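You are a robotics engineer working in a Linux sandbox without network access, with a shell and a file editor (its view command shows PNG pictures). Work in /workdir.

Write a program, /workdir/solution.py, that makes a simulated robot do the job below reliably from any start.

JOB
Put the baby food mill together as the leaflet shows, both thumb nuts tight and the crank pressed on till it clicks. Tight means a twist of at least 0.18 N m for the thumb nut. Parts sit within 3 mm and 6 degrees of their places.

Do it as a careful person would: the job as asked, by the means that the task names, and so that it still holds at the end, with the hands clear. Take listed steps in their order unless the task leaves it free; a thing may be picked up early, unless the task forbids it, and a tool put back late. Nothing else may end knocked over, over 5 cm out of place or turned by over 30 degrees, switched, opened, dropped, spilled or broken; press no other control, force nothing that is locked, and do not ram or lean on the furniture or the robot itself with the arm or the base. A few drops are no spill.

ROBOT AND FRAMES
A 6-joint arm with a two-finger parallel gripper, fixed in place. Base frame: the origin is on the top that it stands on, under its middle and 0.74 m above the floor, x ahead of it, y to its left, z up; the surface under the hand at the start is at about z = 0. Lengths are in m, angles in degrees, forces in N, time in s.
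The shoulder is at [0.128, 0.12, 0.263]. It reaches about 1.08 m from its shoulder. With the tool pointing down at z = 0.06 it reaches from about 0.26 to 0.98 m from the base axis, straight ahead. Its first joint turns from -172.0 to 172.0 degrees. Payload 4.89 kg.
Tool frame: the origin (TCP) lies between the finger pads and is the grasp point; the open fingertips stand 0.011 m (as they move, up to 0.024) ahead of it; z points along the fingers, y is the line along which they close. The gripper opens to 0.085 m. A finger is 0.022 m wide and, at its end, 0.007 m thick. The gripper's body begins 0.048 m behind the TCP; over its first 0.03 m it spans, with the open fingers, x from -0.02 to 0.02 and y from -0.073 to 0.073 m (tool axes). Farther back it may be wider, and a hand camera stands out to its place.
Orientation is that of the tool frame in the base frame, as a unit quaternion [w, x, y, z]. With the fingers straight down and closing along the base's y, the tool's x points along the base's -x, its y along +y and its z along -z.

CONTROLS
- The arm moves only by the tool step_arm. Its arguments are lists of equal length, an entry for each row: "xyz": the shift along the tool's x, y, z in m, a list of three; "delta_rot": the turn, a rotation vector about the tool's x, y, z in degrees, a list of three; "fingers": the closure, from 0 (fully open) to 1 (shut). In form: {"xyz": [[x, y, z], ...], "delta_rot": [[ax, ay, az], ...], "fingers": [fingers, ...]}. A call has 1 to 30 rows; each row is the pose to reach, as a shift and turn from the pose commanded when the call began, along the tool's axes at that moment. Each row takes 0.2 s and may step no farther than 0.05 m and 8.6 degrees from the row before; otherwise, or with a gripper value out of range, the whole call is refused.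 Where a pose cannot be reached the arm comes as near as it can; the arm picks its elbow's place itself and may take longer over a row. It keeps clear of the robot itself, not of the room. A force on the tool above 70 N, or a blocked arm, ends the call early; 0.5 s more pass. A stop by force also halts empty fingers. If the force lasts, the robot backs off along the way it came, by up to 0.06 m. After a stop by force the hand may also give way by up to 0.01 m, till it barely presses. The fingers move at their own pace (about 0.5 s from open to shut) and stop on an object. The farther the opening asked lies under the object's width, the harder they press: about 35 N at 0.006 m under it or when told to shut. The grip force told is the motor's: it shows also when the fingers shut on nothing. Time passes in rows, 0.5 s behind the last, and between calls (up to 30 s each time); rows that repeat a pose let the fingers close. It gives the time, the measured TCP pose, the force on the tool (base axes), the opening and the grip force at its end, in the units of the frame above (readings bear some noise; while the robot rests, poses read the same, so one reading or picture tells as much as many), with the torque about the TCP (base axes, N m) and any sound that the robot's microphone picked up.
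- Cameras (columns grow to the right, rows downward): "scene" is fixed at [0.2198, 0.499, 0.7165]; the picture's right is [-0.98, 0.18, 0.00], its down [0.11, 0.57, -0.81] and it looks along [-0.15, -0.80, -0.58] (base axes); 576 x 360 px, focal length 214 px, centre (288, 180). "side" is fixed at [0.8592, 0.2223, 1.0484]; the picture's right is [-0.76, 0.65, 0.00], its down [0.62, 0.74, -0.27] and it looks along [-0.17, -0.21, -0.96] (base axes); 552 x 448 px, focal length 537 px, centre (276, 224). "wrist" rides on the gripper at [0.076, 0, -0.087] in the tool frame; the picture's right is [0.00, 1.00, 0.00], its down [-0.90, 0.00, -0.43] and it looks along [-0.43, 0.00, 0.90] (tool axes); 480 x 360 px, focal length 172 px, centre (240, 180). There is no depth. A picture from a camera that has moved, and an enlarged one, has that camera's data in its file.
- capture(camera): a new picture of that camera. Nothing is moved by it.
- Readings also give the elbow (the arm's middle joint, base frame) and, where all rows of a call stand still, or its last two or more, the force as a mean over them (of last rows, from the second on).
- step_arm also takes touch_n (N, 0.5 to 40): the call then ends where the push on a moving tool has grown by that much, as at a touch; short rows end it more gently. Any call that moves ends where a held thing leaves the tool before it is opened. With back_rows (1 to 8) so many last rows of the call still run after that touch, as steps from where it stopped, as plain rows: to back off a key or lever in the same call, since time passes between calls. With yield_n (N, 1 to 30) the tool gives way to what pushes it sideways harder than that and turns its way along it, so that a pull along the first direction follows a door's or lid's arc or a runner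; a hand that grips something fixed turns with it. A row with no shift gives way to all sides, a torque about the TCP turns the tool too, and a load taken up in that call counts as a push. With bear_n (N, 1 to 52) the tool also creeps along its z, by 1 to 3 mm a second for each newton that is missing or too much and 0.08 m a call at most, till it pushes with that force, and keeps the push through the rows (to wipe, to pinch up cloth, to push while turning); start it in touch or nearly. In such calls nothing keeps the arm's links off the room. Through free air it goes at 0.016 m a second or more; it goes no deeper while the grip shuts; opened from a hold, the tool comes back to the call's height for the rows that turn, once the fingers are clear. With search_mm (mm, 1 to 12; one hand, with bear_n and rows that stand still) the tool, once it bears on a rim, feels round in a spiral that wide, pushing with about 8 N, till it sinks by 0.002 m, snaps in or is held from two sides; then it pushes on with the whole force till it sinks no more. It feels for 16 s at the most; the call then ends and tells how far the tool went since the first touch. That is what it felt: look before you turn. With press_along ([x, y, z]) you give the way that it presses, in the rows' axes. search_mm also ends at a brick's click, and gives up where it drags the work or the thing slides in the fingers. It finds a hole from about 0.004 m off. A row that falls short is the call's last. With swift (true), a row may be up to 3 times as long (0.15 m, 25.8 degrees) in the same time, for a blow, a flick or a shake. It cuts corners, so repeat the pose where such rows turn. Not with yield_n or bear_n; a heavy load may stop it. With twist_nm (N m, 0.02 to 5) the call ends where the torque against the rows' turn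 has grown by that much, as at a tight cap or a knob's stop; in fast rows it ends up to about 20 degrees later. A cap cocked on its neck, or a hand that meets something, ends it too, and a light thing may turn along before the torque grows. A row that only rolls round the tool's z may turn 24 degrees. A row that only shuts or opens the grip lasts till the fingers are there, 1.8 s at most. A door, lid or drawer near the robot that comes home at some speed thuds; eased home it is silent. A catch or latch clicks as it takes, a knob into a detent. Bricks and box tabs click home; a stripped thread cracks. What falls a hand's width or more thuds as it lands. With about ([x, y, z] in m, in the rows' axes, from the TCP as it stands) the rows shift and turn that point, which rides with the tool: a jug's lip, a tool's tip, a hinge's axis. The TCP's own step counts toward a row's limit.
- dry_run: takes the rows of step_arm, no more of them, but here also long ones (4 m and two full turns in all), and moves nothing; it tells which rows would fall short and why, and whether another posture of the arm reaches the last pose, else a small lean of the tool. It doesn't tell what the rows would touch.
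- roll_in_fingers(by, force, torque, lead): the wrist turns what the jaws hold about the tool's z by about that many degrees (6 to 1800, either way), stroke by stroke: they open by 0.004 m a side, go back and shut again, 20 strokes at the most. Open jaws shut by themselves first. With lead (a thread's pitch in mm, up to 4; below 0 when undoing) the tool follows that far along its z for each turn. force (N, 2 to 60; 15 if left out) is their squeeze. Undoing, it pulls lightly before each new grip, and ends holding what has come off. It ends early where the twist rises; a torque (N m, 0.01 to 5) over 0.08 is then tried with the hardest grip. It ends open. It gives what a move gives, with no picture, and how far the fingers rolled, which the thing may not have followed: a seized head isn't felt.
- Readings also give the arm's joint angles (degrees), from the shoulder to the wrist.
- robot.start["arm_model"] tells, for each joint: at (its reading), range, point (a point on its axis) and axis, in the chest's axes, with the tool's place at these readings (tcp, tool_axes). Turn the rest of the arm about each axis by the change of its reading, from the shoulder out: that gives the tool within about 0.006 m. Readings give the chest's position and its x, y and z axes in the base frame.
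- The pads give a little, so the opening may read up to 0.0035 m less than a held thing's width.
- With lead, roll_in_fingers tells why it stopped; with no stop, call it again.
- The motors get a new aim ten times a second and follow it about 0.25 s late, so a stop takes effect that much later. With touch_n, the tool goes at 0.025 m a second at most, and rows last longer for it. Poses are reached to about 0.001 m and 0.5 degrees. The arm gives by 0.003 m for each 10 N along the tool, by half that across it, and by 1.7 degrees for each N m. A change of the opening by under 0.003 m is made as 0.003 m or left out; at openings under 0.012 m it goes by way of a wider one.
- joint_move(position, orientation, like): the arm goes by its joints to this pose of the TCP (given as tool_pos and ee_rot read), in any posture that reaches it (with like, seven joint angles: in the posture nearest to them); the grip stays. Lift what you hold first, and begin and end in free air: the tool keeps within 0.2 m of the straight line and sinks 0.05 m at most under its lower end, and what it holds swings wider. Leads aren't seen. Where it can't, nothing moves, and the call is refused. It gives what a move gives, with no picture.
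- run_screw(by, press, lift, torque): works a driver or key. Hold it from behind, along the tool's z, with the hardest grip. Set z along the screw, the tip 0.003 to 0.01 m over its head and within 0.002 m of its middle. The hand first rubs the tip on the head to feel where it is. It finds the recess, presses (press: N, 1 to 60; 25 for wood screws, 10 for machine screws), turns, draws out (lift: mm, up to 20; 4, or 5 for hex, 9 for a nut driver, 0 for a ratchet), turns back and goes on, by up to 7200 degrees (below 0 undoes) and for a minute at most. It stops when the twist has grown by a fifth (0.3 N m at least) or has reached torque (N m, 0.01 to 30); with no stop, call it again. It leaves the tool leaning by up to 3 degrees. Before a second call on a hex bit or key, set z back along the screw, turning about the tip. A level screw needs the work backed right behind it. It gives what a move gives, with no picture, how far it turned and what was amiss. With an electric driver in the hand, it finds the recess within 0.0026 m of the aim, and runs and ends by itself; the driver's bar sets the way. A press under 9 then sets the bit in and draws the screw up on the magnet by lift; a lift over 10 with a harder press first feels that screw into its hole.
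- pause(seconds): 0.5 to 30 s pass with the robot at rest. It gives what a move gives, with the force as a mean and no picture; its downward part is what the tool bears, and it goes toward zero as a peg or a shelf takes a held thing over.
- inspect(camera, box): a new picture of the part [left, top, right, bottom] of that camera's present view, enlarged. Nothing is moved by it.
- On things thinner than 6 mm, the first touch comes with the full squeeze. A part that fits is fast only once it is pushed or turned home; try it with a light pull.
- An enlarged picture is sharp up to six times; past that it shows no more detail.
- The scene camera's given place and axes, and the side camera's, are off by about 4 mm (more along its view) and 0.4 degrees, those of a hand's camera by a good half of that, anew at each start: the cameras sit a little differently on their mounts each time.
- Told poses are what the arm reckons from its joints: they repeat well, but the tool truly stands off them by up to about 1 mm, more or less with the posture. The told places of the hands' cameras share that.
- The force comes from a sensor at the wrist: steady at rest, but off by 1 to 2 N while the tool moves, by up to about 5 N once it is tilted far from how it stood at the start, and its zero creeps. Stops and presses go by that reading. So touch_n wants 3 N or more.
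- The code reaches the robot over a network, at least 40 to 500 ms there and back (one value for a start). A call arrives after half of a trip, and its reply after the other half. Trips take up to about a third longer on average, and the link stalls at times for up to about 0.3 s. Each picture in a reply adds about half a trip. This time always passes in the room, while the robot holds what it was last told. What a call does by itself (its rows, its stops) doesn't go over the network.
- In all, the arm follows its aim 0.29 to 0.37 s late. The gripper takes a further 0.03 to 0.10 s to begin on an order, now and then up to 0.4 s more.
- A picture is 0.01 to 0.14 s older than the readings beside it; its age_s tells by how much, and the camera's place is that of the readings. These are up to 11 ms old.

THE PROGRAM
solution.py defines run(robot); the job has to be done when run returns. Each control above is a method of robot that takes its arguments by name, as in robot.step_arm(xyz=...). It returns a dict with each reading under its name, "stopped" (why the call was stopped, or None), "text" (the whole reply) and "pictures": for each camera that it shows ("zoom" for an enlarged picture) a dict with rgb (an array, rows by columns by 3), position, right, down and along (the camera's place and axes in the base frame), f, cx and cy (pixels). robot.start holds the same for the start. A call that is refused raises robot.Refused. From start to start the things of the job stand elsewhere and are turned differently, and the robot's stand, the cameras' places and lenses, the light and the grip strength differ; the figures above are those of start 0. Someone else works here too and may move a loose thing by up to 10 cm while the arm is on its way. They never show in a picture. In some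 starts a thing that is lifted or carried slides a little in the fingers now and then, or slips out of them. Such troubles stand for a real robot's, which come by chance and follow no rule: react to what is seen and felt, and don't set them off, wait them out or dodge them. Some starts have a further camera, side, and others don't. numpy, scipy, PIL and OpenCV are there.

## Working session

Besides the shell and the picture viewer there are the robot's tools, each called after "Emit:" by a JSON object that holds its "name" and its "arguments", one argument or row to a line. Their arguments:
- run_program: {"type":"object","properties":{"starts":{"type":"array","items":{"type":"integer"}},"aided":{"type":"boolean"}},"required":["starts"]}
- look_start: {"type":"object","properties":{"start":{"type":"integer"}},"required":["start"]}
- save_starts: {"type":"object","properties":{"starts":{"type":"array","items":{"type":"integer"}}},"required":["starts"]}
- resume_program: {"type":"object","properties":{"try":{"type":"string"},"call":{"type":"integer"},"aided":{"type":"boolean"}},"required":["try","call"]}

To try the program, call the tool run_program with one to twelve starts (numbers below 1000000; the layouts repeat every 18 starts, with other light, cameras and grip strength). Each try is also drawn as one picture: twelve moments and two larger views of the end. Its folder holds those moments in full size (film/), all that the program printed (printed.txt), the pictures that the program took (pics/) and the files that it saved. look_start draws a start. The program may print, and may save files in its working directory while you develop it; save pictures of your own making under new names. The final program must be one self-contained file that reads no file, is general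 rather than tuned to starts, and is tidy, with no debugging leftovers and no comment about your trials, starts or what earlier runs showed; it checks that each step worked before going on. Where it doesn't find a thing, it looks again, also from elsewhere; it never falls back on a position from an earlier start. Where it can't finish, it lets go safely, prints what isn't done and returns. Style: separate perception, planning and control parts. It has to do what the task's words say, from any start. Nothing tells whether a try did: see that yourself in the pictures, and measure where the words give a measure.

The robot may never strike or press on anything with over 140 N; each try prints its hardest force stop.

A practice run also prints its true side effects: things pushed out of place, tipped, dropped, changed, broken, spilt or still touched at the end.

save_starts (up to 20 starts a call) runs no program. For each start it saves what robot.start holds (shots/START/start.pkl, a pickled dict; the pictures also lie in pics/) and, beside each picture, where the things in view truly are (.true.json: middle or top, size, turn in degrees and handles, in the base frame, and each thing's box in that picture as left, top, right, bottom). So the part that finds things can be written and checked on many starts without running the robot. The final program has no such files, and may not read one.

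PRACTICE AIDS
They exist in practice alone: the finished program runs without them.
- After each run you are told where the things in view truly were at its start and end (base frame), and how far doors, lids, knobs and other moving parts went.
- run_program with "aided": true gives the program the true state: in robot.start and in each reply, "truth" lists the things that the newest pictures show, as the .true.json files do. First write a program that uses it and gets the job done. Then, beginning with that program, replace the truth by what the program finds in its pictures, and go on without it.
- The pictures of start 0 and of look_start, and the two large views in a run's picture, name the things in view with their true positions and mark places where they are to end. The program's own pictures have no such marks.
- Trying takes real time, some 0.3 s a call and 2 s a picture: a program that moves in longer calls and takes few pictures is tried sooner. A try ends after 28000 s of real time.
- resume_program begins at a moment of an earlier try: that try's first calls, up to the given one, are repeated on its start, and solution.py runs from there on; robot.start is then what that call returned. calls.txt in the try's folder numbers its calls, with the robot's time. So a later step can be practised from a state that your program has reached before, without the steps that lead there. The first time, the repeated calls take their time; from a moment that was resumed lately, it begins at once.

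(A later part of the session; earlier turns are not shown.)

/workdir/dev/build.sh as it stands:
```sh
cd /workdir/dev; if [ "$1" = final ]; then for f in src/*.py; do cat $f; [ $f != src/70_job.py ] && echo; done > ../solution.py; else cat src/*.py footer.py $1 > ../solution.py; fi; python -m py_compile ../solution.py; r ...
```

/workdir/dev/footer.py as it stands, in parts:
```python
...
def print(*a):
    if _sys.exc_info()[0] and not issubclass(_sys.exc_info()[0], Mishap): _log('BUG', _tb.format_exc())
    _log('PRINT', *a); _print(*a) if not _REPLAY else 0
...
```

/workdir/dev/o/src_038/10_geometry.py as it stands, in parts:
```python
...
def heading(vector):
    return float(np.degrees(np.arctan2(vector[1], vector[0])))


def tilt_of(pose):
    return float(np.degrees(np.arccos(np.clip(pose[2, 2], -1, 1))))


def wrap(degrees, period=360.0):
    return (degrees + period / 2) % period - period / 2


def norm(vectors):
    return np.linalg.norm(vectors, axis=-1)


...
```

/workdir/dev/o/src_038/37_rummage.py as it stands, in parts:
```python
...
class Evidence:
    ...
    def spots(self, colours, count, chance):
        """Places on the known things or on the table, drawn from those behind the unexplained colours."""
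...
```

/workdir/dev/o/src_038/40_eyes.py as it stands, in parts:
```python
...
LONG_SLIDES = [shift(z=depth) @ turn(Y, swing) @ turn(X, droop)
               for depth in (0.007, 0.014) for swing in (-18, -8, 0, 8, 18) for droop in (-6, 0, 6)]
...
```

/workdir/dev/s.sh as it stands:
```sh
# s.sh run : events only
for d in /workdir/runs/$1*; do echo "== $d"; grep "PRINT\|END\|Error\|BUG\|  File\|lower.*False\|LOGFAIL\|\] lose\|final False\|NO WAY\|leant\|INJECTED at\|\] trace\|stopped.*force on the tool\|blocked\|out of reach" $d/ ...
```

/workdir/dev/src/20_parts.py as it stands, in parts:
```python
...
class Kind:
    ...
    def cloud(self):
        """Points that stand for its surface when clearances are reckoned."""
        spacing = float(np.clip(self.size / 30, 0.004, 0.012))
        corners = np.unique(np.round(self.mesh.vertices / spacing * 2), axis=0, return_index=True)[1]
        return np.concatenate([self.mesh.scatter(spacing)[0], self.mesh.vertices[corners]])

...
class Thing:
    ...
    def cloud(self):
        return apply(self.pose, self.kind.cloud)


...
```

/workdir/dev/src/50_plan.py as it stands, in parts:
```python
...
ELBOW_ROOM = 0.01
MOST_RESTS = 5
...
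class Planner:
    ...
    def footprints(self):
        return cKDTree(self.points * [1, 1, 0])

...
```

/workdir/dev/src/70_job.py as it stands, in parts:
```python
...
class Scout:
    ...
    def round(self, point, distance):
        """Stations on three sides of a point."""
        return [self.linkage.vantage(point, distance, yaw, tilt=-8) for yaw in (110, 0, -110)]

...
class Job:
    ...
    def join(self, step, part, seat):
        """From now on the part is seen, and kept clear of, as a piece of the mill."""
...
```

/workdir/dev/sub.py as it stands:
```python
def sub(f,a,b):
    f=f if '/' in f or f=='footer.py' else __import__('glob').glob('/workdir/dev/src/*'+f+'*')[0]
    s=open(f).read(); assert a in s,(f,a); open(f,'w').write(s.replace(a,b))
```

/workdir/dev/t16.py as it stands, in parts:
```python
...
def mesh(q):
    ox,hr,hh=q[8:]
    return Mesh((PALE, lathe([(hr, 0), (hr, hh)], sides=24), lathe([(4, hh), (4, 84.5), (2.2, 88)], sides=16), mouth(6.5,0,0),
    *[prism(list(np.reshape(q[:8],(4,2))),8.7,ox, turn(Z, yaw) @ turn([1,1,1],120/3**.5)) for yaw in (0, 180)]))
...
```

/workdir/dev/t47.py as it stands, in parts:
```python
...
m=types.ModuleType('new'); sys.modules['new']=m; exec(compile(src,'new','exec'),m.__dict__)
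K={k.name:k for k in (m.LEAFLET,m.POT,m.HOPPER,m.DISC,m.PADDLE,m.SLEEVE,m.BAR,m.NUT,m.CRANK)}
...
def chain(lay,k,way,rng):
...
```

```bash
cd /workdir/dev && python - <<'E'
from sub import sub
sub('geometry','''    return np.clip((values - low) / (high - low), 0, 1)
''','''    return np.clip((values - low) / (high - low), 0, 1)


def outside(points, corners):
    """How far points lie outside the hull of some corners, seen from above; below zero within it."""
    sides = ConvexHull(corners[:, :2]).equations
    return (points[:, :2] @ sides[:, :2].T + sides[:, 2]).max(1)
''')
sub('plan','''        spots = spots[outside(spots, self.table) < 0]
        room = self.footprints.query(spots)[0]
        merit = np.minimum(room - thing.kind.size / 2, 0.10) - 0.4 * np.abs(norm(spots) - 0.72)
        roomy = room > np.ptp(thing.kind.cloud[:, :2], axis=0).min() / 2 + ELBOW_ROOM
''','''        room, depth = self.footprints.query(spots)[0], -outside(spots, self.table)
        merit = np.minimum(room - thing.kind.size / 2, 0.10) + np.minimum(depth, 0.03) - 0.4 * abs(norm(spots) - 0.72)
        roomy = (depth > 0) & (room > np.ptp(thing.kind.cloud[:, :2], axis=0).min() / 2 + ELBOW_ROOM)
''')
sub('plan','norm(spot - other) > 0.06 for','norm(spot - other) > 0.055 for')
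E
sh build.sh; awk 'length>120' src/*.py; export OMP_NUM_THREADS=1 OPENBLAS_NUM_THREADS=1; python t44.py | tail -1; timeout 500 python t47.py nut180 0,1,2,3,4,5,6,7,8 > o/a1.txt & timeout 500 python t47.py nut180 9,10,11,12,13,14,15,16,17 > o/a2.txt; wait; cat o/a1.txt o/a2.txt
```

```text
True 4.87652587890625
nut180 0 180>180(10/10) 180>90(50/40) 90>0(30/60) 0>0(10/10) 5s
nut180 1 180>90(40/50) 90>90(30/30) 90>0(40/50) 0>0(0/0) 6s
nut180 2 180>180(0/0) 180>90(50/40) 90>0(50/40) 0>0(0/0) 6s
nut180 3 180>180(0/0) 180>90(50/40) 90>0(40/50) 0>0(0/0) 6s
nut180 4 180>180(0/0) 180>90(50/40) 90>90(30/30) 90>0(50/40) 0>0(0/0) 6s
nut180 5 180>180(0/0) 180>90(50/40) 90>90(0/0) 90>0(40/50) 0>0(0/0) 6s
nut180 6 180>180(0/0) 180>90(50/40) 90>90(30/30) 90>0(50/40) 0>0(0/0) 6s
nut180 7 180>180(0/0) 180>90(50/40) 90>90(30/30) 90>0(40/50) 0>0(0/0) 6s
nut180 8 180>180(0/0) 180>90(40/50) 90>90(30/30) 90>0(40/50) 0>0(0/0) 7s
nut180 BAD 0
nut180 9 180>180(0/0) 180>90(50/40) 90>90(30/30) 90>0(50/40) 0>0(0/0) 6s
nut180 10 180>90(50/40) 90>90(0/0) 90>0(40/50) 0>0(10/10) 10s
nut180 11 180>180(0/0) 180>90(50/40) 90>90(0/0) 90>0(40/50) 0>0(0/0) 6s
nut180 12 180>180(0/0) 180>90(50/40) 90>90(45/45) 90>0(50/40) 0>0(0/0) 6s
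nut180 13 180>180(10/10) 180>90(50/40) 90>90(30/30) 90>0(50/40) 0>0(0/0) 6s
nut180 14 180>180(20/20) 180>90(50/40) 90>90(15/15) 90>90(30/30) 90>0(50/40) 0>0(20/20) 6s
nut180 15 180>180(10/10) 180>90(50/40) 90>90(30/30) 90>0(40/50) 0>0(0/0) 6s
nut180 16 180>180(0/0) 180>90(50/40) 90>90(30/30) 90>0(50/40) 0>0(0/0) 6s
nut180 17 180>90(30/60) 90>90(0/0) 90>0(40/50) 0>0(0/0) 6s
nut180 BAD 0
```

```bash
cd /workdir/dev && cat > t50.py <<'E'
from t47 import *
from scipy.spatial import ConvexHull
from scipy.spatial.transform import Rotation
def stable(kind,com):
    v=kind.mesh.vertices; H=ConvexHull(v); out=[]
    eq=np.unique(np.round(H.equations,3),axis=0)
    for e in eq:
        n=e[:3]/np.linalg.norm(e[:3]); d=v@n; on=v[d>d.max()-2e-4]
        R=Rotation.align_vectors([[0,0,-1]],[n])[0].as_matrix(); T=np.eye(4); T[:3,:3]=R
        try: h=ConvexHull((on@R.T)[:,:2])
        except Exception: continue
        mg=-(h.equations[:,:2]@(R@com)[:2]+h.equations[:,2]).max()
        if mg>0: out.append((round(m.tilt_of(T)),round(m.heading(n)),round(mg*1e3,1),T))
    return out
COM={'thumb nut':(0,0,9.5),'paddle':(0,0,22),'crank':(27,0,14),'bridge bar':(0,0,4),'sieve disc':(0,0,2.3),'sleeve':(0,0,14.5),'hopper':(0,0,38)}
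if __name__=='__main__':
  for n,c in COM.items():
    s=stable(K[n],np.array(c)*1e-3); print(n,[x[:3] for x in s if K[n].period] or sorted(set(x[0] for x in s)))
E
python t50.py; export OMP_NUM_THREADS=1 OPENBLAS_NUM_THREADS=1; timeout 540 python t47.py nut90,sleeve90,paddle > o/a1.txt & timeout 540 python t47.py crank90,crank-90,hopper > o/a2.txt; wait; grep -h "NONE\|LOOP\|BAD" o/a1.txt o/a2.txt; grep "paddle\|hopper" o/a[12].txt -h | head -50
```

```text
thumb nut [0, 91, 180]
paddle [(114, -156, np.float64(0.3)), (99, 92, np.float64(6.6)), (0, 180, np.float64(11.1)), (180, -180, np.float64(2.2)), (99, -88, np.float64(6.6)), (114, 24, np.float64(0.3))]
crank [(158, -174, np.float64(2.4)), (158, 174, np.float64(2.4)), (157, -163, np.float64(2.2)), (157, 163, np.float64(2.2)), (155, -152, np.float64(2.1)), (155, 152, np.float64(2.1)), (152, -141, np.float64(1.8)), (152, 141, np.float64(1.8)), (90, -89, np.float64(5.5)), (90, 89, np.float64(5.5)), (2, -39, np.float64(4.4)), (2, -38, np.float64(5.0)), (1, -29, np.float64(6.6)), (1, -22, np.float64(7.5)), (1, -18, np.float64(8.6)), (1, -8, np.float64(9.0)), (1, -5, np.float64(9.1)), (1, 5, np.float64(9.1)), (1, 8, np.float64(9.0)), (1, 18, np.float64(8.6)), (1, 22, np.float64(7.5)), (1, 29, np.float64(6.6)), (2, 38, np.float64(5.0)), (2, 39, np.float64(4.4)), (2, -53, np.float64(1.1)), (2, -50, np.float64(1.1)), (2, 50, np.float64(1.1)), (2, 53, np.float64(1.1))]
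bridge bar [(90, 180, np.float64(4.0)), (90, -90, np.float64(4.0)), (0, -180, np.float64(12.0)), (180, 0, np.float64(12.0)), (90, 90, np.float64(4.0)), (90, 0, np.float64(4.0))]
sieve disc [0, 158, 180]
sleeve [0, 90, 180]
hopper [(74, -121, np.float64(0.5)), (74, 121, np.float64(0.5)), (74, -116, np.float64(3.5)), (74, 116, np.float64(3.5)), (74, -109, np.float64(3.5)), (74, 109, np.float64(3.5)), (74, -101, np.float64(3.5)), (74, 101, np.float64(3.5)), (74, -94, np.float64(3.6)), (74, 94, np.float64(3.6)), (0, 0, np.float64(47.9)), (180, -180, np.float64(66.3)), (74, -86, np.float64(3.6)), (74, 86, np.float64(3.6)), (74, -79, np.float64(3.5)), (74, 79, np.float64(3.5)), (74, -71, np.float64(3.5)), (74, 71, np.float64(3.5)), (74, -64, np.float64(3.5)), (74, 64, np.float64(3.5)), (74, -59, np.float64(0.5)), (74, 59, np.float64(0.5))]
nut90 BAD 0
sleeve90 BAD 0
crank90 BAD 0
crank-90 BAD 0
hopper 0 NONE 0s
hopper 2 NONE 0s
hopper 3 NONE 0s
hopper 6 NONE 0s
paddle 0 97>97(22/22) 97>0(52/45) 0>0(0/0) 26s
paddle 1 97>97(7/7) 97>0(52/45) 0>0(0/0) 25s
paddle 2 97>0(37/60) 0>0(0/0) 2s
paddle 3 97>0(37/60) 0>0(0/0) 3s
paddle 4 97>97(7/7) 97>0(52/45) 0>0(0/0) 22s
paddle 5 97>97(17/17) 97>0(47/50) 0>0(0/0) 23s
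paddle 6 97>0(37/60) 0>0(10/10) 5s
paddle 7 97>0(37/60) 0>0(0/0) 2s
paddle 8 97>97(8/8) 97>0(47/50) 0>0(0/0) 24s
paddle 9 97>97(7/7) 97>0(47/50) 0>0(0/0) 26s
paddle 10 97>97(17/17) 97>97(7/7) 97>0(37/60) 0>0(0/0) 31s
paddle 11 97>97(8/8) 97>0(52/45) 0>0(0/0) 17s
paddle 12 97>97(17/17) 97>0(52/45) 0>0(0/0) 22s
paddle 13 97>97(17/17) 97>0(52/45) 0>0(0/0) 23s
paddle 14 97>97(17/17) 97>0(47/50) 0>0(0/0) 21s
hopper 0 NONE 0s
hopper 1 110>73(36/61) 73>0(60/20) 20s
hopper 2 NONE 0s
hopper 3 NONE 0s
hopper 4 110>110(20/20) 110>73(62/34) 73>0(52/22) 25s
hopper 5 110>73(36/61) 73>0(60/20) 13s
hopper 6 NONE 0s
hopper 7 110>60(62/41) 60>0(57/20) 20s
```

```bash
cd /workdir/dev && cat > t51.py <<'E'
from t50 import *
def pose(n,tilt,head=None):
    s=stable(K[n],np.array(COM[n])*1e-3)
    return min(s,key=lambda x:abs(x[0]-tilt)+(0 if head is None else abs(m.wrap(x[1]-head))/10))[3]
W={'hopper74':(0,pose('hopper',74,90)),'hopper180':(0,pose('hopper',180)),'crank157':(7,pose('crank',157,170)),'bar90':(4,pose('bridge bar',90,90)),'disc158':(1,pose('sieve disc',158)),'paddle99':(2,pose('paddle',99))}
for name in sys.argv[1].split(','):
    rng=np.random.default_rng(2)
    for lay in map(int,sys.argv[2].split(',')):
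        o,t=chain(lay,*W[name],rng); print(name,lay,' '.join(o),'%.0fs'%t,flush=True)
E
export OMP_NUM_THREADS=1 OPENBLAS_NUM_THREADS=1; timeout 560 python t51.py bar90,disc158,crank157 0,2,4,7,10,13,15,17 > o/a1.txt & timeout 560 python t51.py hopper74,hopper180 0,2,4,7,10,13,15,17 > o/a2.txt; wait; cat o/a1.txt o/a2.txt
```

```text
bar90 0 NONE 0s
bar90 2 NONE 0s
bar90 4 NONE 0s
bar90 7 NONE 0s
bar90 10 NONE 0s
bar90 13 NONE 0s
bar90 15 NONE 0s
bar90 17 NONE 0s
disc158 0 NONE 0s
disc158 2 NONE 0s
disc158 4 NONE 0s
disc158 7 NONE 0s
disc158 10 NONE 0s
disc158 13 NONE 0s
disc158 15 NONE 0s
disc158 17 NONE 0s
crank157 0 NONE 0s
crank157 2 NONE 0s
crank157 4 NONE 0s
crank157 7 NONE 0s
crank157 10 NONE 0s
crank157 13 NONE 0s
crank157 15 NONE 0s
crank157 17 NONE 0s
hopper74 0 74>73(37/61) 73>0(60/20) 16s
hopper74 2 74>73(30/61) 73>0(60/20) 25s
hopper74 4 74>74(16/16) 74>0(55/20) 10s
hopper74 7 74>73(37/61) 73>0(60/20) 20s
hopper74 10 74>0(42/34) 0>0(20/20) 2s
hopper74 13 74>73(37/61) 73>0(60/20) 21s
hopper74 15 74>73(37/61) 73>0(59/22) 29s
hopper74 17 74>0(54/20) 1s
hopper180 0 NONE 49s
hopper180 2 180>180(30/30) 180>60(60/60) 60>0(47/20) 83s
hopper180 4 NONE 0s
hopper180 7 180>180(30/30) 180>73(45/62) 73>0(60/20) 41s
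hopper180 10 NONE 0s
hopper180 13 NONE 0s
hopper180 15 180>180(18/18) 180>73(45/62) 73>0(60/20) 52s
hopper180 17 180>180(18/18) 180>73(45/62) 73>0(60/20) 44s
```

```bash
cd /workdir/dev && grep -h "\] trace .* FOUND" /workdir/runs/0{2,3}*/log.txt | grep -v "NOT FOUND" | sed 's/.*\] trace \(.*\) FOUND mid \[\(.*\)\] (.* tilt \([0-9.]*\)).*/\1;\2;\3/' | awk -F';' '{n=split($2,a," "); print $1, "z" int(a[n]/20)*20, "tilt" int($3/15+0.5)*15}' | sort | uniq -c; grep -l "NO WAY" /workdir/runs/0{2,3}*/log.txt | sed 's/.*runs.//; s/.log.txt//' | tr '\n' ' '; cat xh.py
```

```text
     17 bridge bar z0 tilt0
      2 bridge bar z120 tilt0
      2 bridge bar z120 tilt15
      6 crank z0 tilt90
     11 crank z20 tilt0
      1 hopper z100 tilt0
      5 hopper z120 tilt15
     17 hopper z20 tilt0
      8 hopper z20 tilt180
      1 hopper z40 tilt15
      1 hopper z40 tilt165
      4 hopper z40 tilt75
      2 hopper z60 tilt0
      1 hopper z80 tilt15
      1 hopper z80 tilt30
      9 paddle z0 tilt105
      1 paddle z0 tilt90
      1 paddle z100 tilt45
      1 paddle z100 tilt60
      5 paddle z40 tilt0
      1 paddle z80 tilt60
     10 sieve disc z0 tilt0
      1 sieve disc z0 tilt180
      3 sieve disc z60 tilt0
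      9 sleeve z0 tilt0
      7 sleeve z0 tilt90
      2 sleeve z100 tilt0
      1 sleeve z20 tilt0
     19 thumb nut z0 tilt0
     16 thumb nut z0 tilt180
024_start12 024_start7 025_start2 030_start102 031_start239 036_start0 036_start1 036_start7 038_start406 def _tipping(P, part, g):
    best = []
    for gr in HOPPER.grasps:
        c = P.cost(part.pose @ gr.tool, gr.width, LIFT)
        if np.isfinite(c) and (gr.width > .02 or gr.true and g.random() < .3):
            up0 = np.cross(gr.tool[:3, 2], Z); up0 = up0 / norm(up0)
            for lean in (140, -140, 125, -125):
                for yaw in range(0, 360, 15):
                    for up in (0.002, 0.03, 0.06, .09):
                        rest = shift(*part.middle[:2], up) @ turn(Z, yaw) @ HOPPER.grounded(turn(up0, lean)); tool = rest @ gr.tool
                        if tilt_of(tool) < 55: continue
                        p = P.linkage.posture(tool)
                        if p.stretch < .96 and abs(p.roll) < 150 and p.swerve < 70 and min(P.slack(tool, .05), P.slack(tool @ shift(z=-.06), .05)) > .005:
                            best.append((c + up * 200 + g.random() - abs(lean) / 5 - 10 * (gr.width > .02), len(best), gr, rest)); break
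    return min(best)[2:] if best else None
_ad = Job.do
def _tip(self, step):
    if step is not STEPS[0]: return True
    self.scout.check_table(); U = self.eyes.unseen; self.eyes.unseen = self.eyes.unseen[norm(self.eyes.unseen[:, :2] - [.8, 0]) > .4]
    part = [t for t in self.eyes.things if t.kind is HOPPER][0]; r = _tipping(self.scout.planner(part), part, np.random.default_rng(0))
    if r:
        gr, rest = r; _log('PRINT tipping', _p(rest))
        try:
            self.handler.pick(part, gr); self.scout.travel(shift(z=.03) @ rest @ inverse(part.pose)); self.arm.follow([rest @ inverse(part.pose)], .01)
            self.arm.open(.05); self.eyes.let_go(); self.eyes.lose(part); self.arm.follow([shift(z=.08) @ self.arm.aim])
        except Mishap as e: _log('PRINT tipped', e)
    else: _log('PRINT no tipping plan')
    self.eyes.unseen = U
    return _ad(self, step)
Job.do = _tip
ATTEMPTS = 4; SEARCHES = 1
```

```bash
cd /workdir/dev && sed -n '131,$p' footer.py; grep -l "trace sieve disc FOUND.*tilt 1[78]" /workdir/runs/0*/log.txt
```

```text
                d = _G.normal(0, .003, 3) * [1, 1, 0]; k['xyz'] = k['xyz'][:m - 1] + [(np.array(k['xyz'][m - 1]) + d).tolist()] * (len(k['xyz']) - m + 1); k['delta_rot'] = k['delta_rot'][:m - 1] + [k['delta_rot'][m - 1]] * (len(k['xyz']) - m + 1)
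                k['fingers'] = k['fingers'][:m] + [max(0, 1 - (_JOB[0].handler.width + 0.02) / FULL_GAP)] * (len(k['xyz']) - m)
                r = dict(a(**k)); r['stopped'] = 'INJECTED: the held thing left the tool'; _log('INJECTED at', r['tool_pos'])
            else: r = a(**k)
            seen = {}
            for t in r.get('truth') or []: seen.setdefault(t['name'].split()[-1], []).append(t)
            _TRUTH.update(seen)
            pass; _T[0] = r.get('t', _T[0])
            _pk.dump((n, k, r), open('calls.pkl', 'ab'))
            extra = [l for l in r['text'].split('\n') if n not in ('capture', 'inspect') and l.split(':')[0] not in ('t', 'tool_pos', 'ee_rot', 'contact_force', 'mean force', 'moment', 'finger_gap', 'grip_force', 'joint angles', 'elbow', 'chest position', 'chest axes') and not l.startswith('joints allow') and not l.startswith('strokes') and 'changed by as much as was asked' not in l]
            if extra or n == 'roll_in_fingers' or 'bear_n' in k or 'twist_nm' in k: _log('  >>', n, {q: w for q, w in k.items() if q not in ('xyz', 'delta_rot', 'fingers')}, r['tool_pos'], 'gap', r['finger_gap'], 'F', r['contact_force'], 'M', r['moment'], ' / '.join(extra))
            return r
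        return call
_print = print
import sys as _sys
def print(*a):
    if _sys.exc_info()[0] and not issubclass(_sys.exc_info()[0], Mishap): _log('BUG', _tb.format_exc())
    _log('PRINT', *a); _print(*a) if not _REPLAY else 0
_run = run
def run(robot):
    _START[0] = _pk.load(open('/workdir/runs/%s/state_%d.pkl' % _STATE, 'rb'))[1] if _STATE else dict(robot.start)
    if 'random' in _DROPS:
        g = np.random.default_rng(int(abs(_START[0]['tool_pos'][0] * 1e4)) + _DROPS['seed'])
        _DROPS.update({i: [g.uniform(*_DROPS['random'])] for i in _DROPS['steps']})
    if _RESUME:
        f = open('/workdir/runs/%s/calls.pkl' % _RESUME[0], 'rb'); _REPLAY.append(('start', {}, _pk.load(f)))
        for i in range(_RESUME[1]): _REPLAY.append(_pk.load(f))
    _pk.dump(_REPLAY[0][2] if _REPLAY else robot.start, open('calls.pkl', 'wb'))
    try: _run(_Spy(robot))
    except Exception: _log(_tb.format_exc()); _print(_tb.format_exc()[-200:])
    _log('END')
/workdir/runs/020_start5/log.txt
```

```bash
cd /workdir/dev && echo "_DROPS.update(random=(0.2,0.55),seed=1,steps=(2,3,5,6))" > xd2.py && sh build.sh xd2.py && tail -1 ../solution.py
```

```text
_DROPS.update(random=(0.2,0.55),seed=1,steps=(2,3,5,6))
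```

Emit:
{"name": "run_program", "arguments": {
  "starts": [406,409,416,419,403,410]
}}

```text
start 406: the program ran to its end; ended at 2220 s after 747 calls; force stops 0; side effects: mill nut1 on the floor; picture: runs/039_start406/film.png
truly, at the start (base frame, m): food mill pot middle [0.691, 0.021, 0.071], turned -53.0 degrees; mill hopper middle [0.985, -0.18, 0.033], turned 137.0 degrees; sieve disc middle [0.865, -0.378, 0.009], turned 128.0 degrees; mill paddle middle [0.832, -0.29, 0.044], turned 43.0 degrees; pressure sleeve middle [0.757, -0.266, 0.015], turned -92.0 degrees; bridge bar middle [0.867, -0.214, 0.004], turned 135.0 degrees; thumb nut middle [0.73, -0.213, 0.008], turned -38.0 degrees; thumb nut middle [0.94, -0.335, 0.008], turned -36.0 degrees; mill crank middle [0.851, -0.079, 0.02], turned -131.0 degrees
truly, at the end (base frame, m): food mill pot middle [0.69, 0.021, 0.071], turned -54.0 degrees; mill hopper middle [0.691, 0.02, 0.092], turned 126.0 degrees; sieve disc middle [0.691, 0.02, 0.071], turned 28.0 degrees; mill paddle middle [0.691, 0.02, 0.108], turned 125.0 degrees; pressure sleeve middle [0.691, 0.02, 0.109], turned -101.0 degrees; bridge bar middle [0.691, 0.02, 0.128], turned 126.0 degrees; thumb nut middle [1.301, -0.937, -0.726], turned -149.0 degrees; thumb nut middle [0.94, -0.335, 0.008], turned -36.0 degrees; mill crank middle [0.851, -0.079, 0.02], turned -131.0 degrees; food mill leaflet middle [0.535, -0.261, 0.133], turned 131.0 degrees
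hopper on the studs: the part slipped out of the fingers
hopper on the studs: the part slipped out of the fingers
paddle on the disc's peg: the part slipped out of the fingers
sleeve on the shaft: the part slipped out of the fingers
sleeve on the shaft: the sleeve is not where it was
first thumb nut tight: the part slipped out of the fingers
first thumb nut tight: the thumb nut is not where it was
first thumb nut tight: the thumb nut is not where it was
first thumb nut tight: the thumb nut is not where it was
first thumb nut tight: the thumb nut is not where it was
first thumb nut tight: the thumb nut is not where it was
first thumb nut tight: the thumb nut is not where it was
first thumb nut tight: there is no way to take the thumb nut
first thumb nut tight: the thumb nut is not where it was
first thumb nut tight: the thumb nut is not where it was
first thumb nut tight: the thumb nut is not where it was
first thumb nut tight: the thumb nut is not where it was
Not done: first thumb nut tight, second thumb nut tight, crank pressed on

start 409: the program ran to its end; ended at 1315 s after 548 calls; force stops 0; side effects: none; picture: runs/039_start409/film.png
truly, at the start (base frame, m): food mill pot middle [0.635, -0.027, 0.071], turned 122.0 degrees; mill hopper middle [0.955, -0.183, 0.033], turned 140.0 degrees; sieve disc middle [0.858, -0.405, 0.009], turned -38.0 degrees; mill paddle middle [0.747, -0.347, 0.044], turned 46.0 degrees; pressure sleeve middle [0.727, -0.222, 0.015], turned 131.0 degrees; bridge bar middle [0.807, -0.219, 0.004], turned 125.0 degrees; thumb nut middle [0.672, -0.233, 0.008], turned -35.0 degrees; thumb nut middle [0.941, -0.354, 0.008], turned -47.0 degrees; mill crank middle [0.825, -0.111, 0.02], turned -146.0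 degrees; food mill leaflet middle [0.424, -0.291, 0.133], turned 135.0 degrees
truly, at the end (base frame, m): food mill pot middle [0.634, -0.026, 0.071], turned 123.0 degrees; mill hopper middle [0.633, -0.026, 0.091], turned 123.0 degrees; sieve disc middle [0.634, -0.026, 0.071], turned 4.0 degrees; mill paddle middle [0.634, -0.026, 0.108], turned 121.0 degrees; pressure sleeve middle [0.634, -0.026, 0.109], turned -138.0 degrees; bridge bar middle [0.634, -0.026, 0.128], turned 123.0 degrees; thumb nut middle [0.678, -0.095, 0.14], turned -151.0 degrees; thumb nut middle [0.59, 0.043, 0.14], turned -179.0 degrees; mill crank middle [0.621, -0.006, 0.158], turned 123.0 degrees
paddle on the disc's peg: the part slipped out of the fingers
sleeve on the shaft: the part slipped out of the fingers
first thumb nut tight: the part slipped out of the fingers
second thumb nut tight: the part slipped out of the fingers
The mill is put together.

start 416: the program ran to its end; ended at 1522 s after 563 calls; force stops 0; side effects: none; picture: runs/039_start416/film.png
truly, at the start (base frame, m): food mill pot middle [0.582, 0.028, 0.071], turned 51.0 degrees; mill hopper middle [0.909, -0.158, 0.033], turned 143.0 degrees; sieve disc middle [0.852, -0.382, 0.009], turned 136.0 degrees; mill paddle middle [0.726, -0.308, 0.044], turned 33.0 degrees; pressure sleeve middle [0.687, -0.238, 0.015], turned -169.0 degrees; bridge bar middle [0.766, -0.197, 0.004], turned 136.0 degrees; thumb nut middle [0.665, -0.176, 0.008], turned 91.0 degrees; thumb nut middle [0.879, -0.305, 0.008], turned -44.0 degrees; mill crank middle [0.73, -0.038, 0.011], turned 23.0 degrees
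truly, at the end (base frame, m): food mill pot middle [0.58, 0.028, 0.071], turned 50.0 degrees; mill hopper middle [0.58, 0.027, 0.091], turned -130.0 degrees; sieve disc middle [0.58, 0.027, 0.071], turned -152.0 degrees; mill paddle middle [0.58, 0.028, 0.108], turned -132.0 degrees; pressure sleeve middle [0.581, 0.028, 0.109], turned 73.0 degrees; bridge bar middle [0.58, 0.028, 0.128], turned -130.0 degrees; thumb nut middle [0.632, 0.091, 0.14], turned 104.0 degrees; thumb nut middle [0.528, -0.035, 0.14], turned -74.0 degrees; mill crank middle [0.596, 0.046, 0.158], turned 50.0 degrees
paddle on the disc's peg: the part slipped out of the fingers
sleeve on the shaft: the part slipped out of the fingers
first thumb nut tight: the part slipped out of the fingers
second thumb nut tight: the part slipped out of the fingers
The mill is put together.

start 419: the program ran to its end; ended at 1560 s after 613 calls; force stops 0; side effects: none; picture: runs/039_start419/film.png
truly, at the start (base frame, m): food mill pot middle [0.641, 0.059, 0.071], turned 26.0 degrees; mill hopper middle [0.967, -0.129, 0.033], turned 136.0 degrees; sieve disc middle [0.855, -0.348, 0.009], turned -152.0 degrees; mill paddle middle [0.761, -0.262, 0.044], turned 54.0 degrees; pressure sleeve middle [0.748, -0.183, 0.015], turned -165.0 degrees; bridge bar middle [0.836, -0.179, 0.004], turned 133.0 degrees; thumb nut middle [0.667, -0.185, 0.008], turned -175.0 degrees; thumb nut middle [0.947, -0.272, 0.008], turned -54.0 degrees; mill crank middle [0.825, -0.043, 0.02], turned -121.0 degrees; food mill leaflet middle [0.5, -0.241, 0.133], turned 134.0 degrees
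truly, at the end (base frame, m): food mill pot middle [0.64, 0.059, 0.071], turned 26.0 degrees; mill hopper middle [0.64, 0.059, 0.091], turned -155.0 degrees; sieve disc middle [0.64, 0.059, 0.071], turned -116.0 degrees; mill paddle middle [0.641, 0.059, 0.108], turned -156.0 degrees; pressure sleeve middle [0.641, 0.059, 0.109], turned -146.0 degrees; bridge bar middle [0.64, 0.059, 0.128], turned -154.0 degrees; thumb nut middle [0.714, 0.095, 0.14], turned 90.0 degrees; thumb nut middle [0.566, 0.024, 0.14], turned -16.0 degrees; mill crank middle [0.619, 0.049, 0.158], turned -155.0 degrees
paddle on the disc's peg: the part slipped out of the fingers
sleeve on the shaft: the part slipped out of the fingers
bridge bar on the studs: the part slipped out of the fingers
first thumb nut tight: the part slipped out of the fingers
first thumb nut tight: the part slipped out of the fingers
first thumb nut tight: the part slipped out of the fingers
first thumb nut tight: the thumb nut is not where it was
second thumb nut tight: the part slipped out of the fingers
The mill is put together.

start 403: the program ran to its end; ended at 1638 s after 652 calls; force stops 0; side effects: none; picture: runs/039_start403/film.png
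truly, at the start (base frame, m): food mill pot middle [0.588, 0.105, 0.071], turned 86.0 degrees; mill hopper middle [0.913, -0.095, 0.033], turned 135.0 degrees; sieve disc middle [0.801, -0.318, 0.009], turned -39.0 degrees; mill paddle middle [0.714, -0.22, 0.044], turned 46.0 degrees; pressure sleeve middle [0.623, -0.107, 0.015], turned 116.0 degrees; bridge bar middle [0.81, -0.149, 0.004], turned 135.0 degrees; thumb nut middle [0.691, -0.074, 0.008], turned 47.0 degrees; thumb nut middle [0.892, -0.264, 0.008], turned -46.0 degrees; mill crank middle [0.784, -0.008, 0.02], turned -136.0 degrees; food mill leaflet middle [0.369, -0.149, 0.133], turned 136.0 degrees
truly, at the end (base frame, m): food mill pot middle [0.586, 0.106, 0.071], turned 86.0 degrees; mill hopper middle [0.586, 0.106, 0.091], turned 86.0 degrees; sieve disc middle [0.586, 0.106, 0.071], turned -49.0 degrees; mill paddle middle [0.586, 0.106, 0.108], turned 85.0 degrees; pressure sleeve middle [0.586, 0.106, 0.109], turned -92.0 degrees; bridge bar middle [0.586, 0.106, 0.128], turned -94.0 degrees; thumb nut middle [0.592, 0.187, 0.14], turned 126.0 degrees; thumb nut middle [0.58, 0.024, 0.14], turned 168.0 degrees; mill crank middle [0.584, 0.082, 0.158], turned -94.0 degrees
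paddle on the disc's peg: the part slipped out of the fingers
paddle on the disc's peg: the part slipped out of the fingers
sleeve on the shaft: the part slipped out of the fingers
first thumb nut tight: the part slipped out of the fingers
second thumb nut tight: the part slipped out of the fingers
The mill is put together.

start 410: the program ran to its end; ended at 1513 s after 629 calls; force stops 0; side effects: none; picture: runs/039_start410/film.png
truly, at the start (base frame, m): food mill pot middle [0.64, 0.098, 0.071], turned -28.0 degrees; mill hopper middle [0.959, -0.12, 0.033], turned 137.0 degrees; sieve disc middle [0.829, -0.353, 0.009], turned 180.0 degrees; mill paddle middle [0.783, -0.229, 0.044], turned 49.0 degrees; pressure sleeve middle [0.753, -0.177, 0.015], turned 83.0 degrees; bridge bar middle [0.841, -0.177, 0.004], turned 135.0 degrees; thumb nut middle [0.711, -0.106, 0.008], turned -146.0 degrees; thumb nut middle [0.942, -0.282, 0.008], turned -54.0 degrees; mill crank middle [0.805, -0.051, 0.02], turned -128.0 degrees; food mill leaflet middle [0.426, -0.163, 0.133], turned 150.0 degrees
truly, at the end (base frame, m): food mill pot middle [0.638, 0.098, 0.071], turned -28.0 degrees; mill hopper middle [0.638, 0.099, 0.091], turned 152.0 degrees; sieve disc middle [0.638, 0.099, 0.071], turned -122.0 degrees; mill paddle middle [0.638, 0.099, 0.108], turned 151.0 degrees; pressure sleeve middle [0.639, 0.099, 0.109], turned 47.0 degrees; bridge bar middle [0.638, 0.099, 0.128], turned 152.0 degrees; thumb nut middle [0.711, 0.06, 0.14], turned 1.0 degrees; thumb nut middle [0.566, 0.137, 0.14], turned -77.0 degrees; mill crank middle [0.617, 0.111, 0.158], turned 152.0 degrees
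paddle on the disc's peg: the part slipped out of the fingers
paddle on the disc's peg: the paddle is not where it was
sleeve on the shaft: the part slipped out of the fingers
first thumb nut tight: the part slipped out of the fingers
first thumb nut tight: no clear way for the arm
first thumb nut tight: no clear way for the arm
first thumb nut tight: the thumb nut is not at its seat
second thumb nut tight: the part slipped out of the fingers
The mill is put together.
```

```bash
cd /workdir/dev; W=150 N=200 sh s.sh 039_start406 | sed -n '/first thumb/,$p' | head -60;  W=150 N=200 sh s.sh 039_start410 | sed -n '/first thumb/,$p' | head -40
```

```text
[350 648s] PRINT first thumb nut tight: the part slipped out of the fingers
[350 648s] lose thumb nut
[364 690s] trace thumb nut NOT FOUND mid [705. -98. 167.]
[371 723s] trace thumb nut NOT FOUND mid [705. -98. 167.]
[378 756s] trace thumb nut NOT FOUND mid [705. -98. 167.]
[392 820s] trace thumb nut FOUND mid [ 554. -313.  206.]
[397 845s] lose thumb nut
[397 845s] PRINT first thumb nut tight: the thumb nut is not where it was
[411 886s] trace thumb nut FOUND mid [ 554. -313.  206.]
[416 911s] lose thumb nut
[416 911s] PRINT first thumb nut tight: the thumb nut is not where it was
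[430 952s] trace thumb nut FOUND mid [ 554. -313.  206.]
[435 976s] lose thumb nut
[435 976s] PRINT first thumb nut tight: the thumb nut is not where it was
[449 1017s] trace thumb nut NOT FOUND mid [ 554. -313.  206.]
[456 1050s] trace thumb nut NOT FOUND mid [ 554. -313.  206.]
[463 1084s] trace thumb nut NOT FOUND mid [ 554. -313.  206.]
[478 1147s] trace thumb nut FOUND mid [ 554. -313.  206.]
[483 1172s] lose thumb nut
[483 1172s] PRINT first thumb nut tight: the thumb nut is not where it was
[497 1212s] trace thumb nut FOUND mid [ 554. -313.  206.]
[502 1237s] lose thumb nut
[502 1237s] PRINT first thumb nut tight: the thumb nut is not where it was
[516 1278s] trace thumb nut FOUND mid [ 554. -313.  206.]
[521 1302s] lose thumb nut
[521 1302s] PRINT first thumb nut tight: the thumb nut is not where it was
[535 1343s] trace thumb nut NOT FOUND mid [ 554. -313.  206.]
[542 1376s] trace thumb nut NOT FOUND mid [ 554. -313.  206.]
[549 1409s] trace thumb nut NOT FOUND mid [ 554. -313.  206.]
[566 1471s] trace thumb nut FOUND mid [ 554. -311.  194.]
[569 1490s] transfer thumb nut NO WAY
[569 1490s] transfer thumb nut NO WAY
[569 1490s] lose thumb nut
[569 1490s] PRINT first thumb nut tight: there is no way to take the thumb nut
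[583 1532s] trace thumb nut FOUND mid [ 554. -313.  207.]
[588 1558s] lose thumb nut
[588 1558s] PRINT first thumb nut tight: the thumb nut is not where it was
[602 1599s] trace thumb nut NOT FOUND mid [ 554. -313.  207.]
[609 1634s] trace thumb nut NOT FOUND mid [ 554. -313.  207.]
[616 1670s] trace thumb nut NOT FOUND mid [ 554. -313.  207.]
[631 1737s] trace thumb nut NOT FOUND mid [ 554. -313.  207.]
[638 1772s] trace thumb nut NOT FOUND mid [ 554. -313.  207.]
[645 1807s] trace thumb nut NOT FOUND mid [ 554. -313.  207.]
[667 1897s] trace thumb nut NOT FOUND mid [ 554. -313.  207.]
[674 1930s] trace thumb nut FOUND mid [ 554. -313.  206.]
[679 1955s] lose thumb nut
[679 1955s] PRINT first thumb nut tight: the thumb nut is not where it was
[693 1996s] trace thumb nut NOT FOUND mid [ 554. -313.  206.]
[700 2029s] trace thumb nut NOT FOUND mid [ 554. -313.  206.]
[707 2065s] trace thumb nut NOT FOUND mid [ 554. -313.  206.]
[722 2127s] trace thumb nut FOUND mid [ 553. -313.  206.]
[727 2151s] lose thumb nut
[727 2151s] PRINT first thumb nut tight: the thumb nut is not where it was
[741 2192s] trace thumb nut FOUND mid [ 553. -313.  206.]
[746 2217s] lose thumb nut
[746 2217s] PRINT first thumb nut tight: the thumb nut is not where it was
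[747 2220s] PRINT Not done: first thumb nut tight, second thumb nut tight, crank pressed on
[747 2220s] END
[368 718s] PRINT first thumb nut tight: the part slipped out of the fingers
[368 718s] lose thumb nut
[376 736s] lose thumb nut
[382 756s] trace thumb nut FOUND mid [ 630. -357.    8.]
[385 767s] transfer thumb nut t180>t180 pick
[399 796s] transfer thumb nut t180>t90 pick
[407 818s] PRINT first thumb nut tight: no clear way for the arm
[423 851s] transfer thumb nut t90>t90 pick
[437 879s] transfer thumb nut t90>t0 pick
[444 897s] PRINT first thumb nut tight: no clear way for the arm
[482 966s] PRINT first thumb nut tight: the thumb nut is not at its seat
[535 1196s] INJECTED at [0.9195, -0.2401, 0.2134]
[535 1199s] PRINT second thumb nut tight: the part slipped out of the fingers
[535 1199s] lose thumb nut
[538 1204s] lose thumb nut
[544 1217s] trace thumb nut FOUND mid [ 923. -240.    8.]
[629 1512s] PRINT The mill is put together.
[629 1512s] END
```

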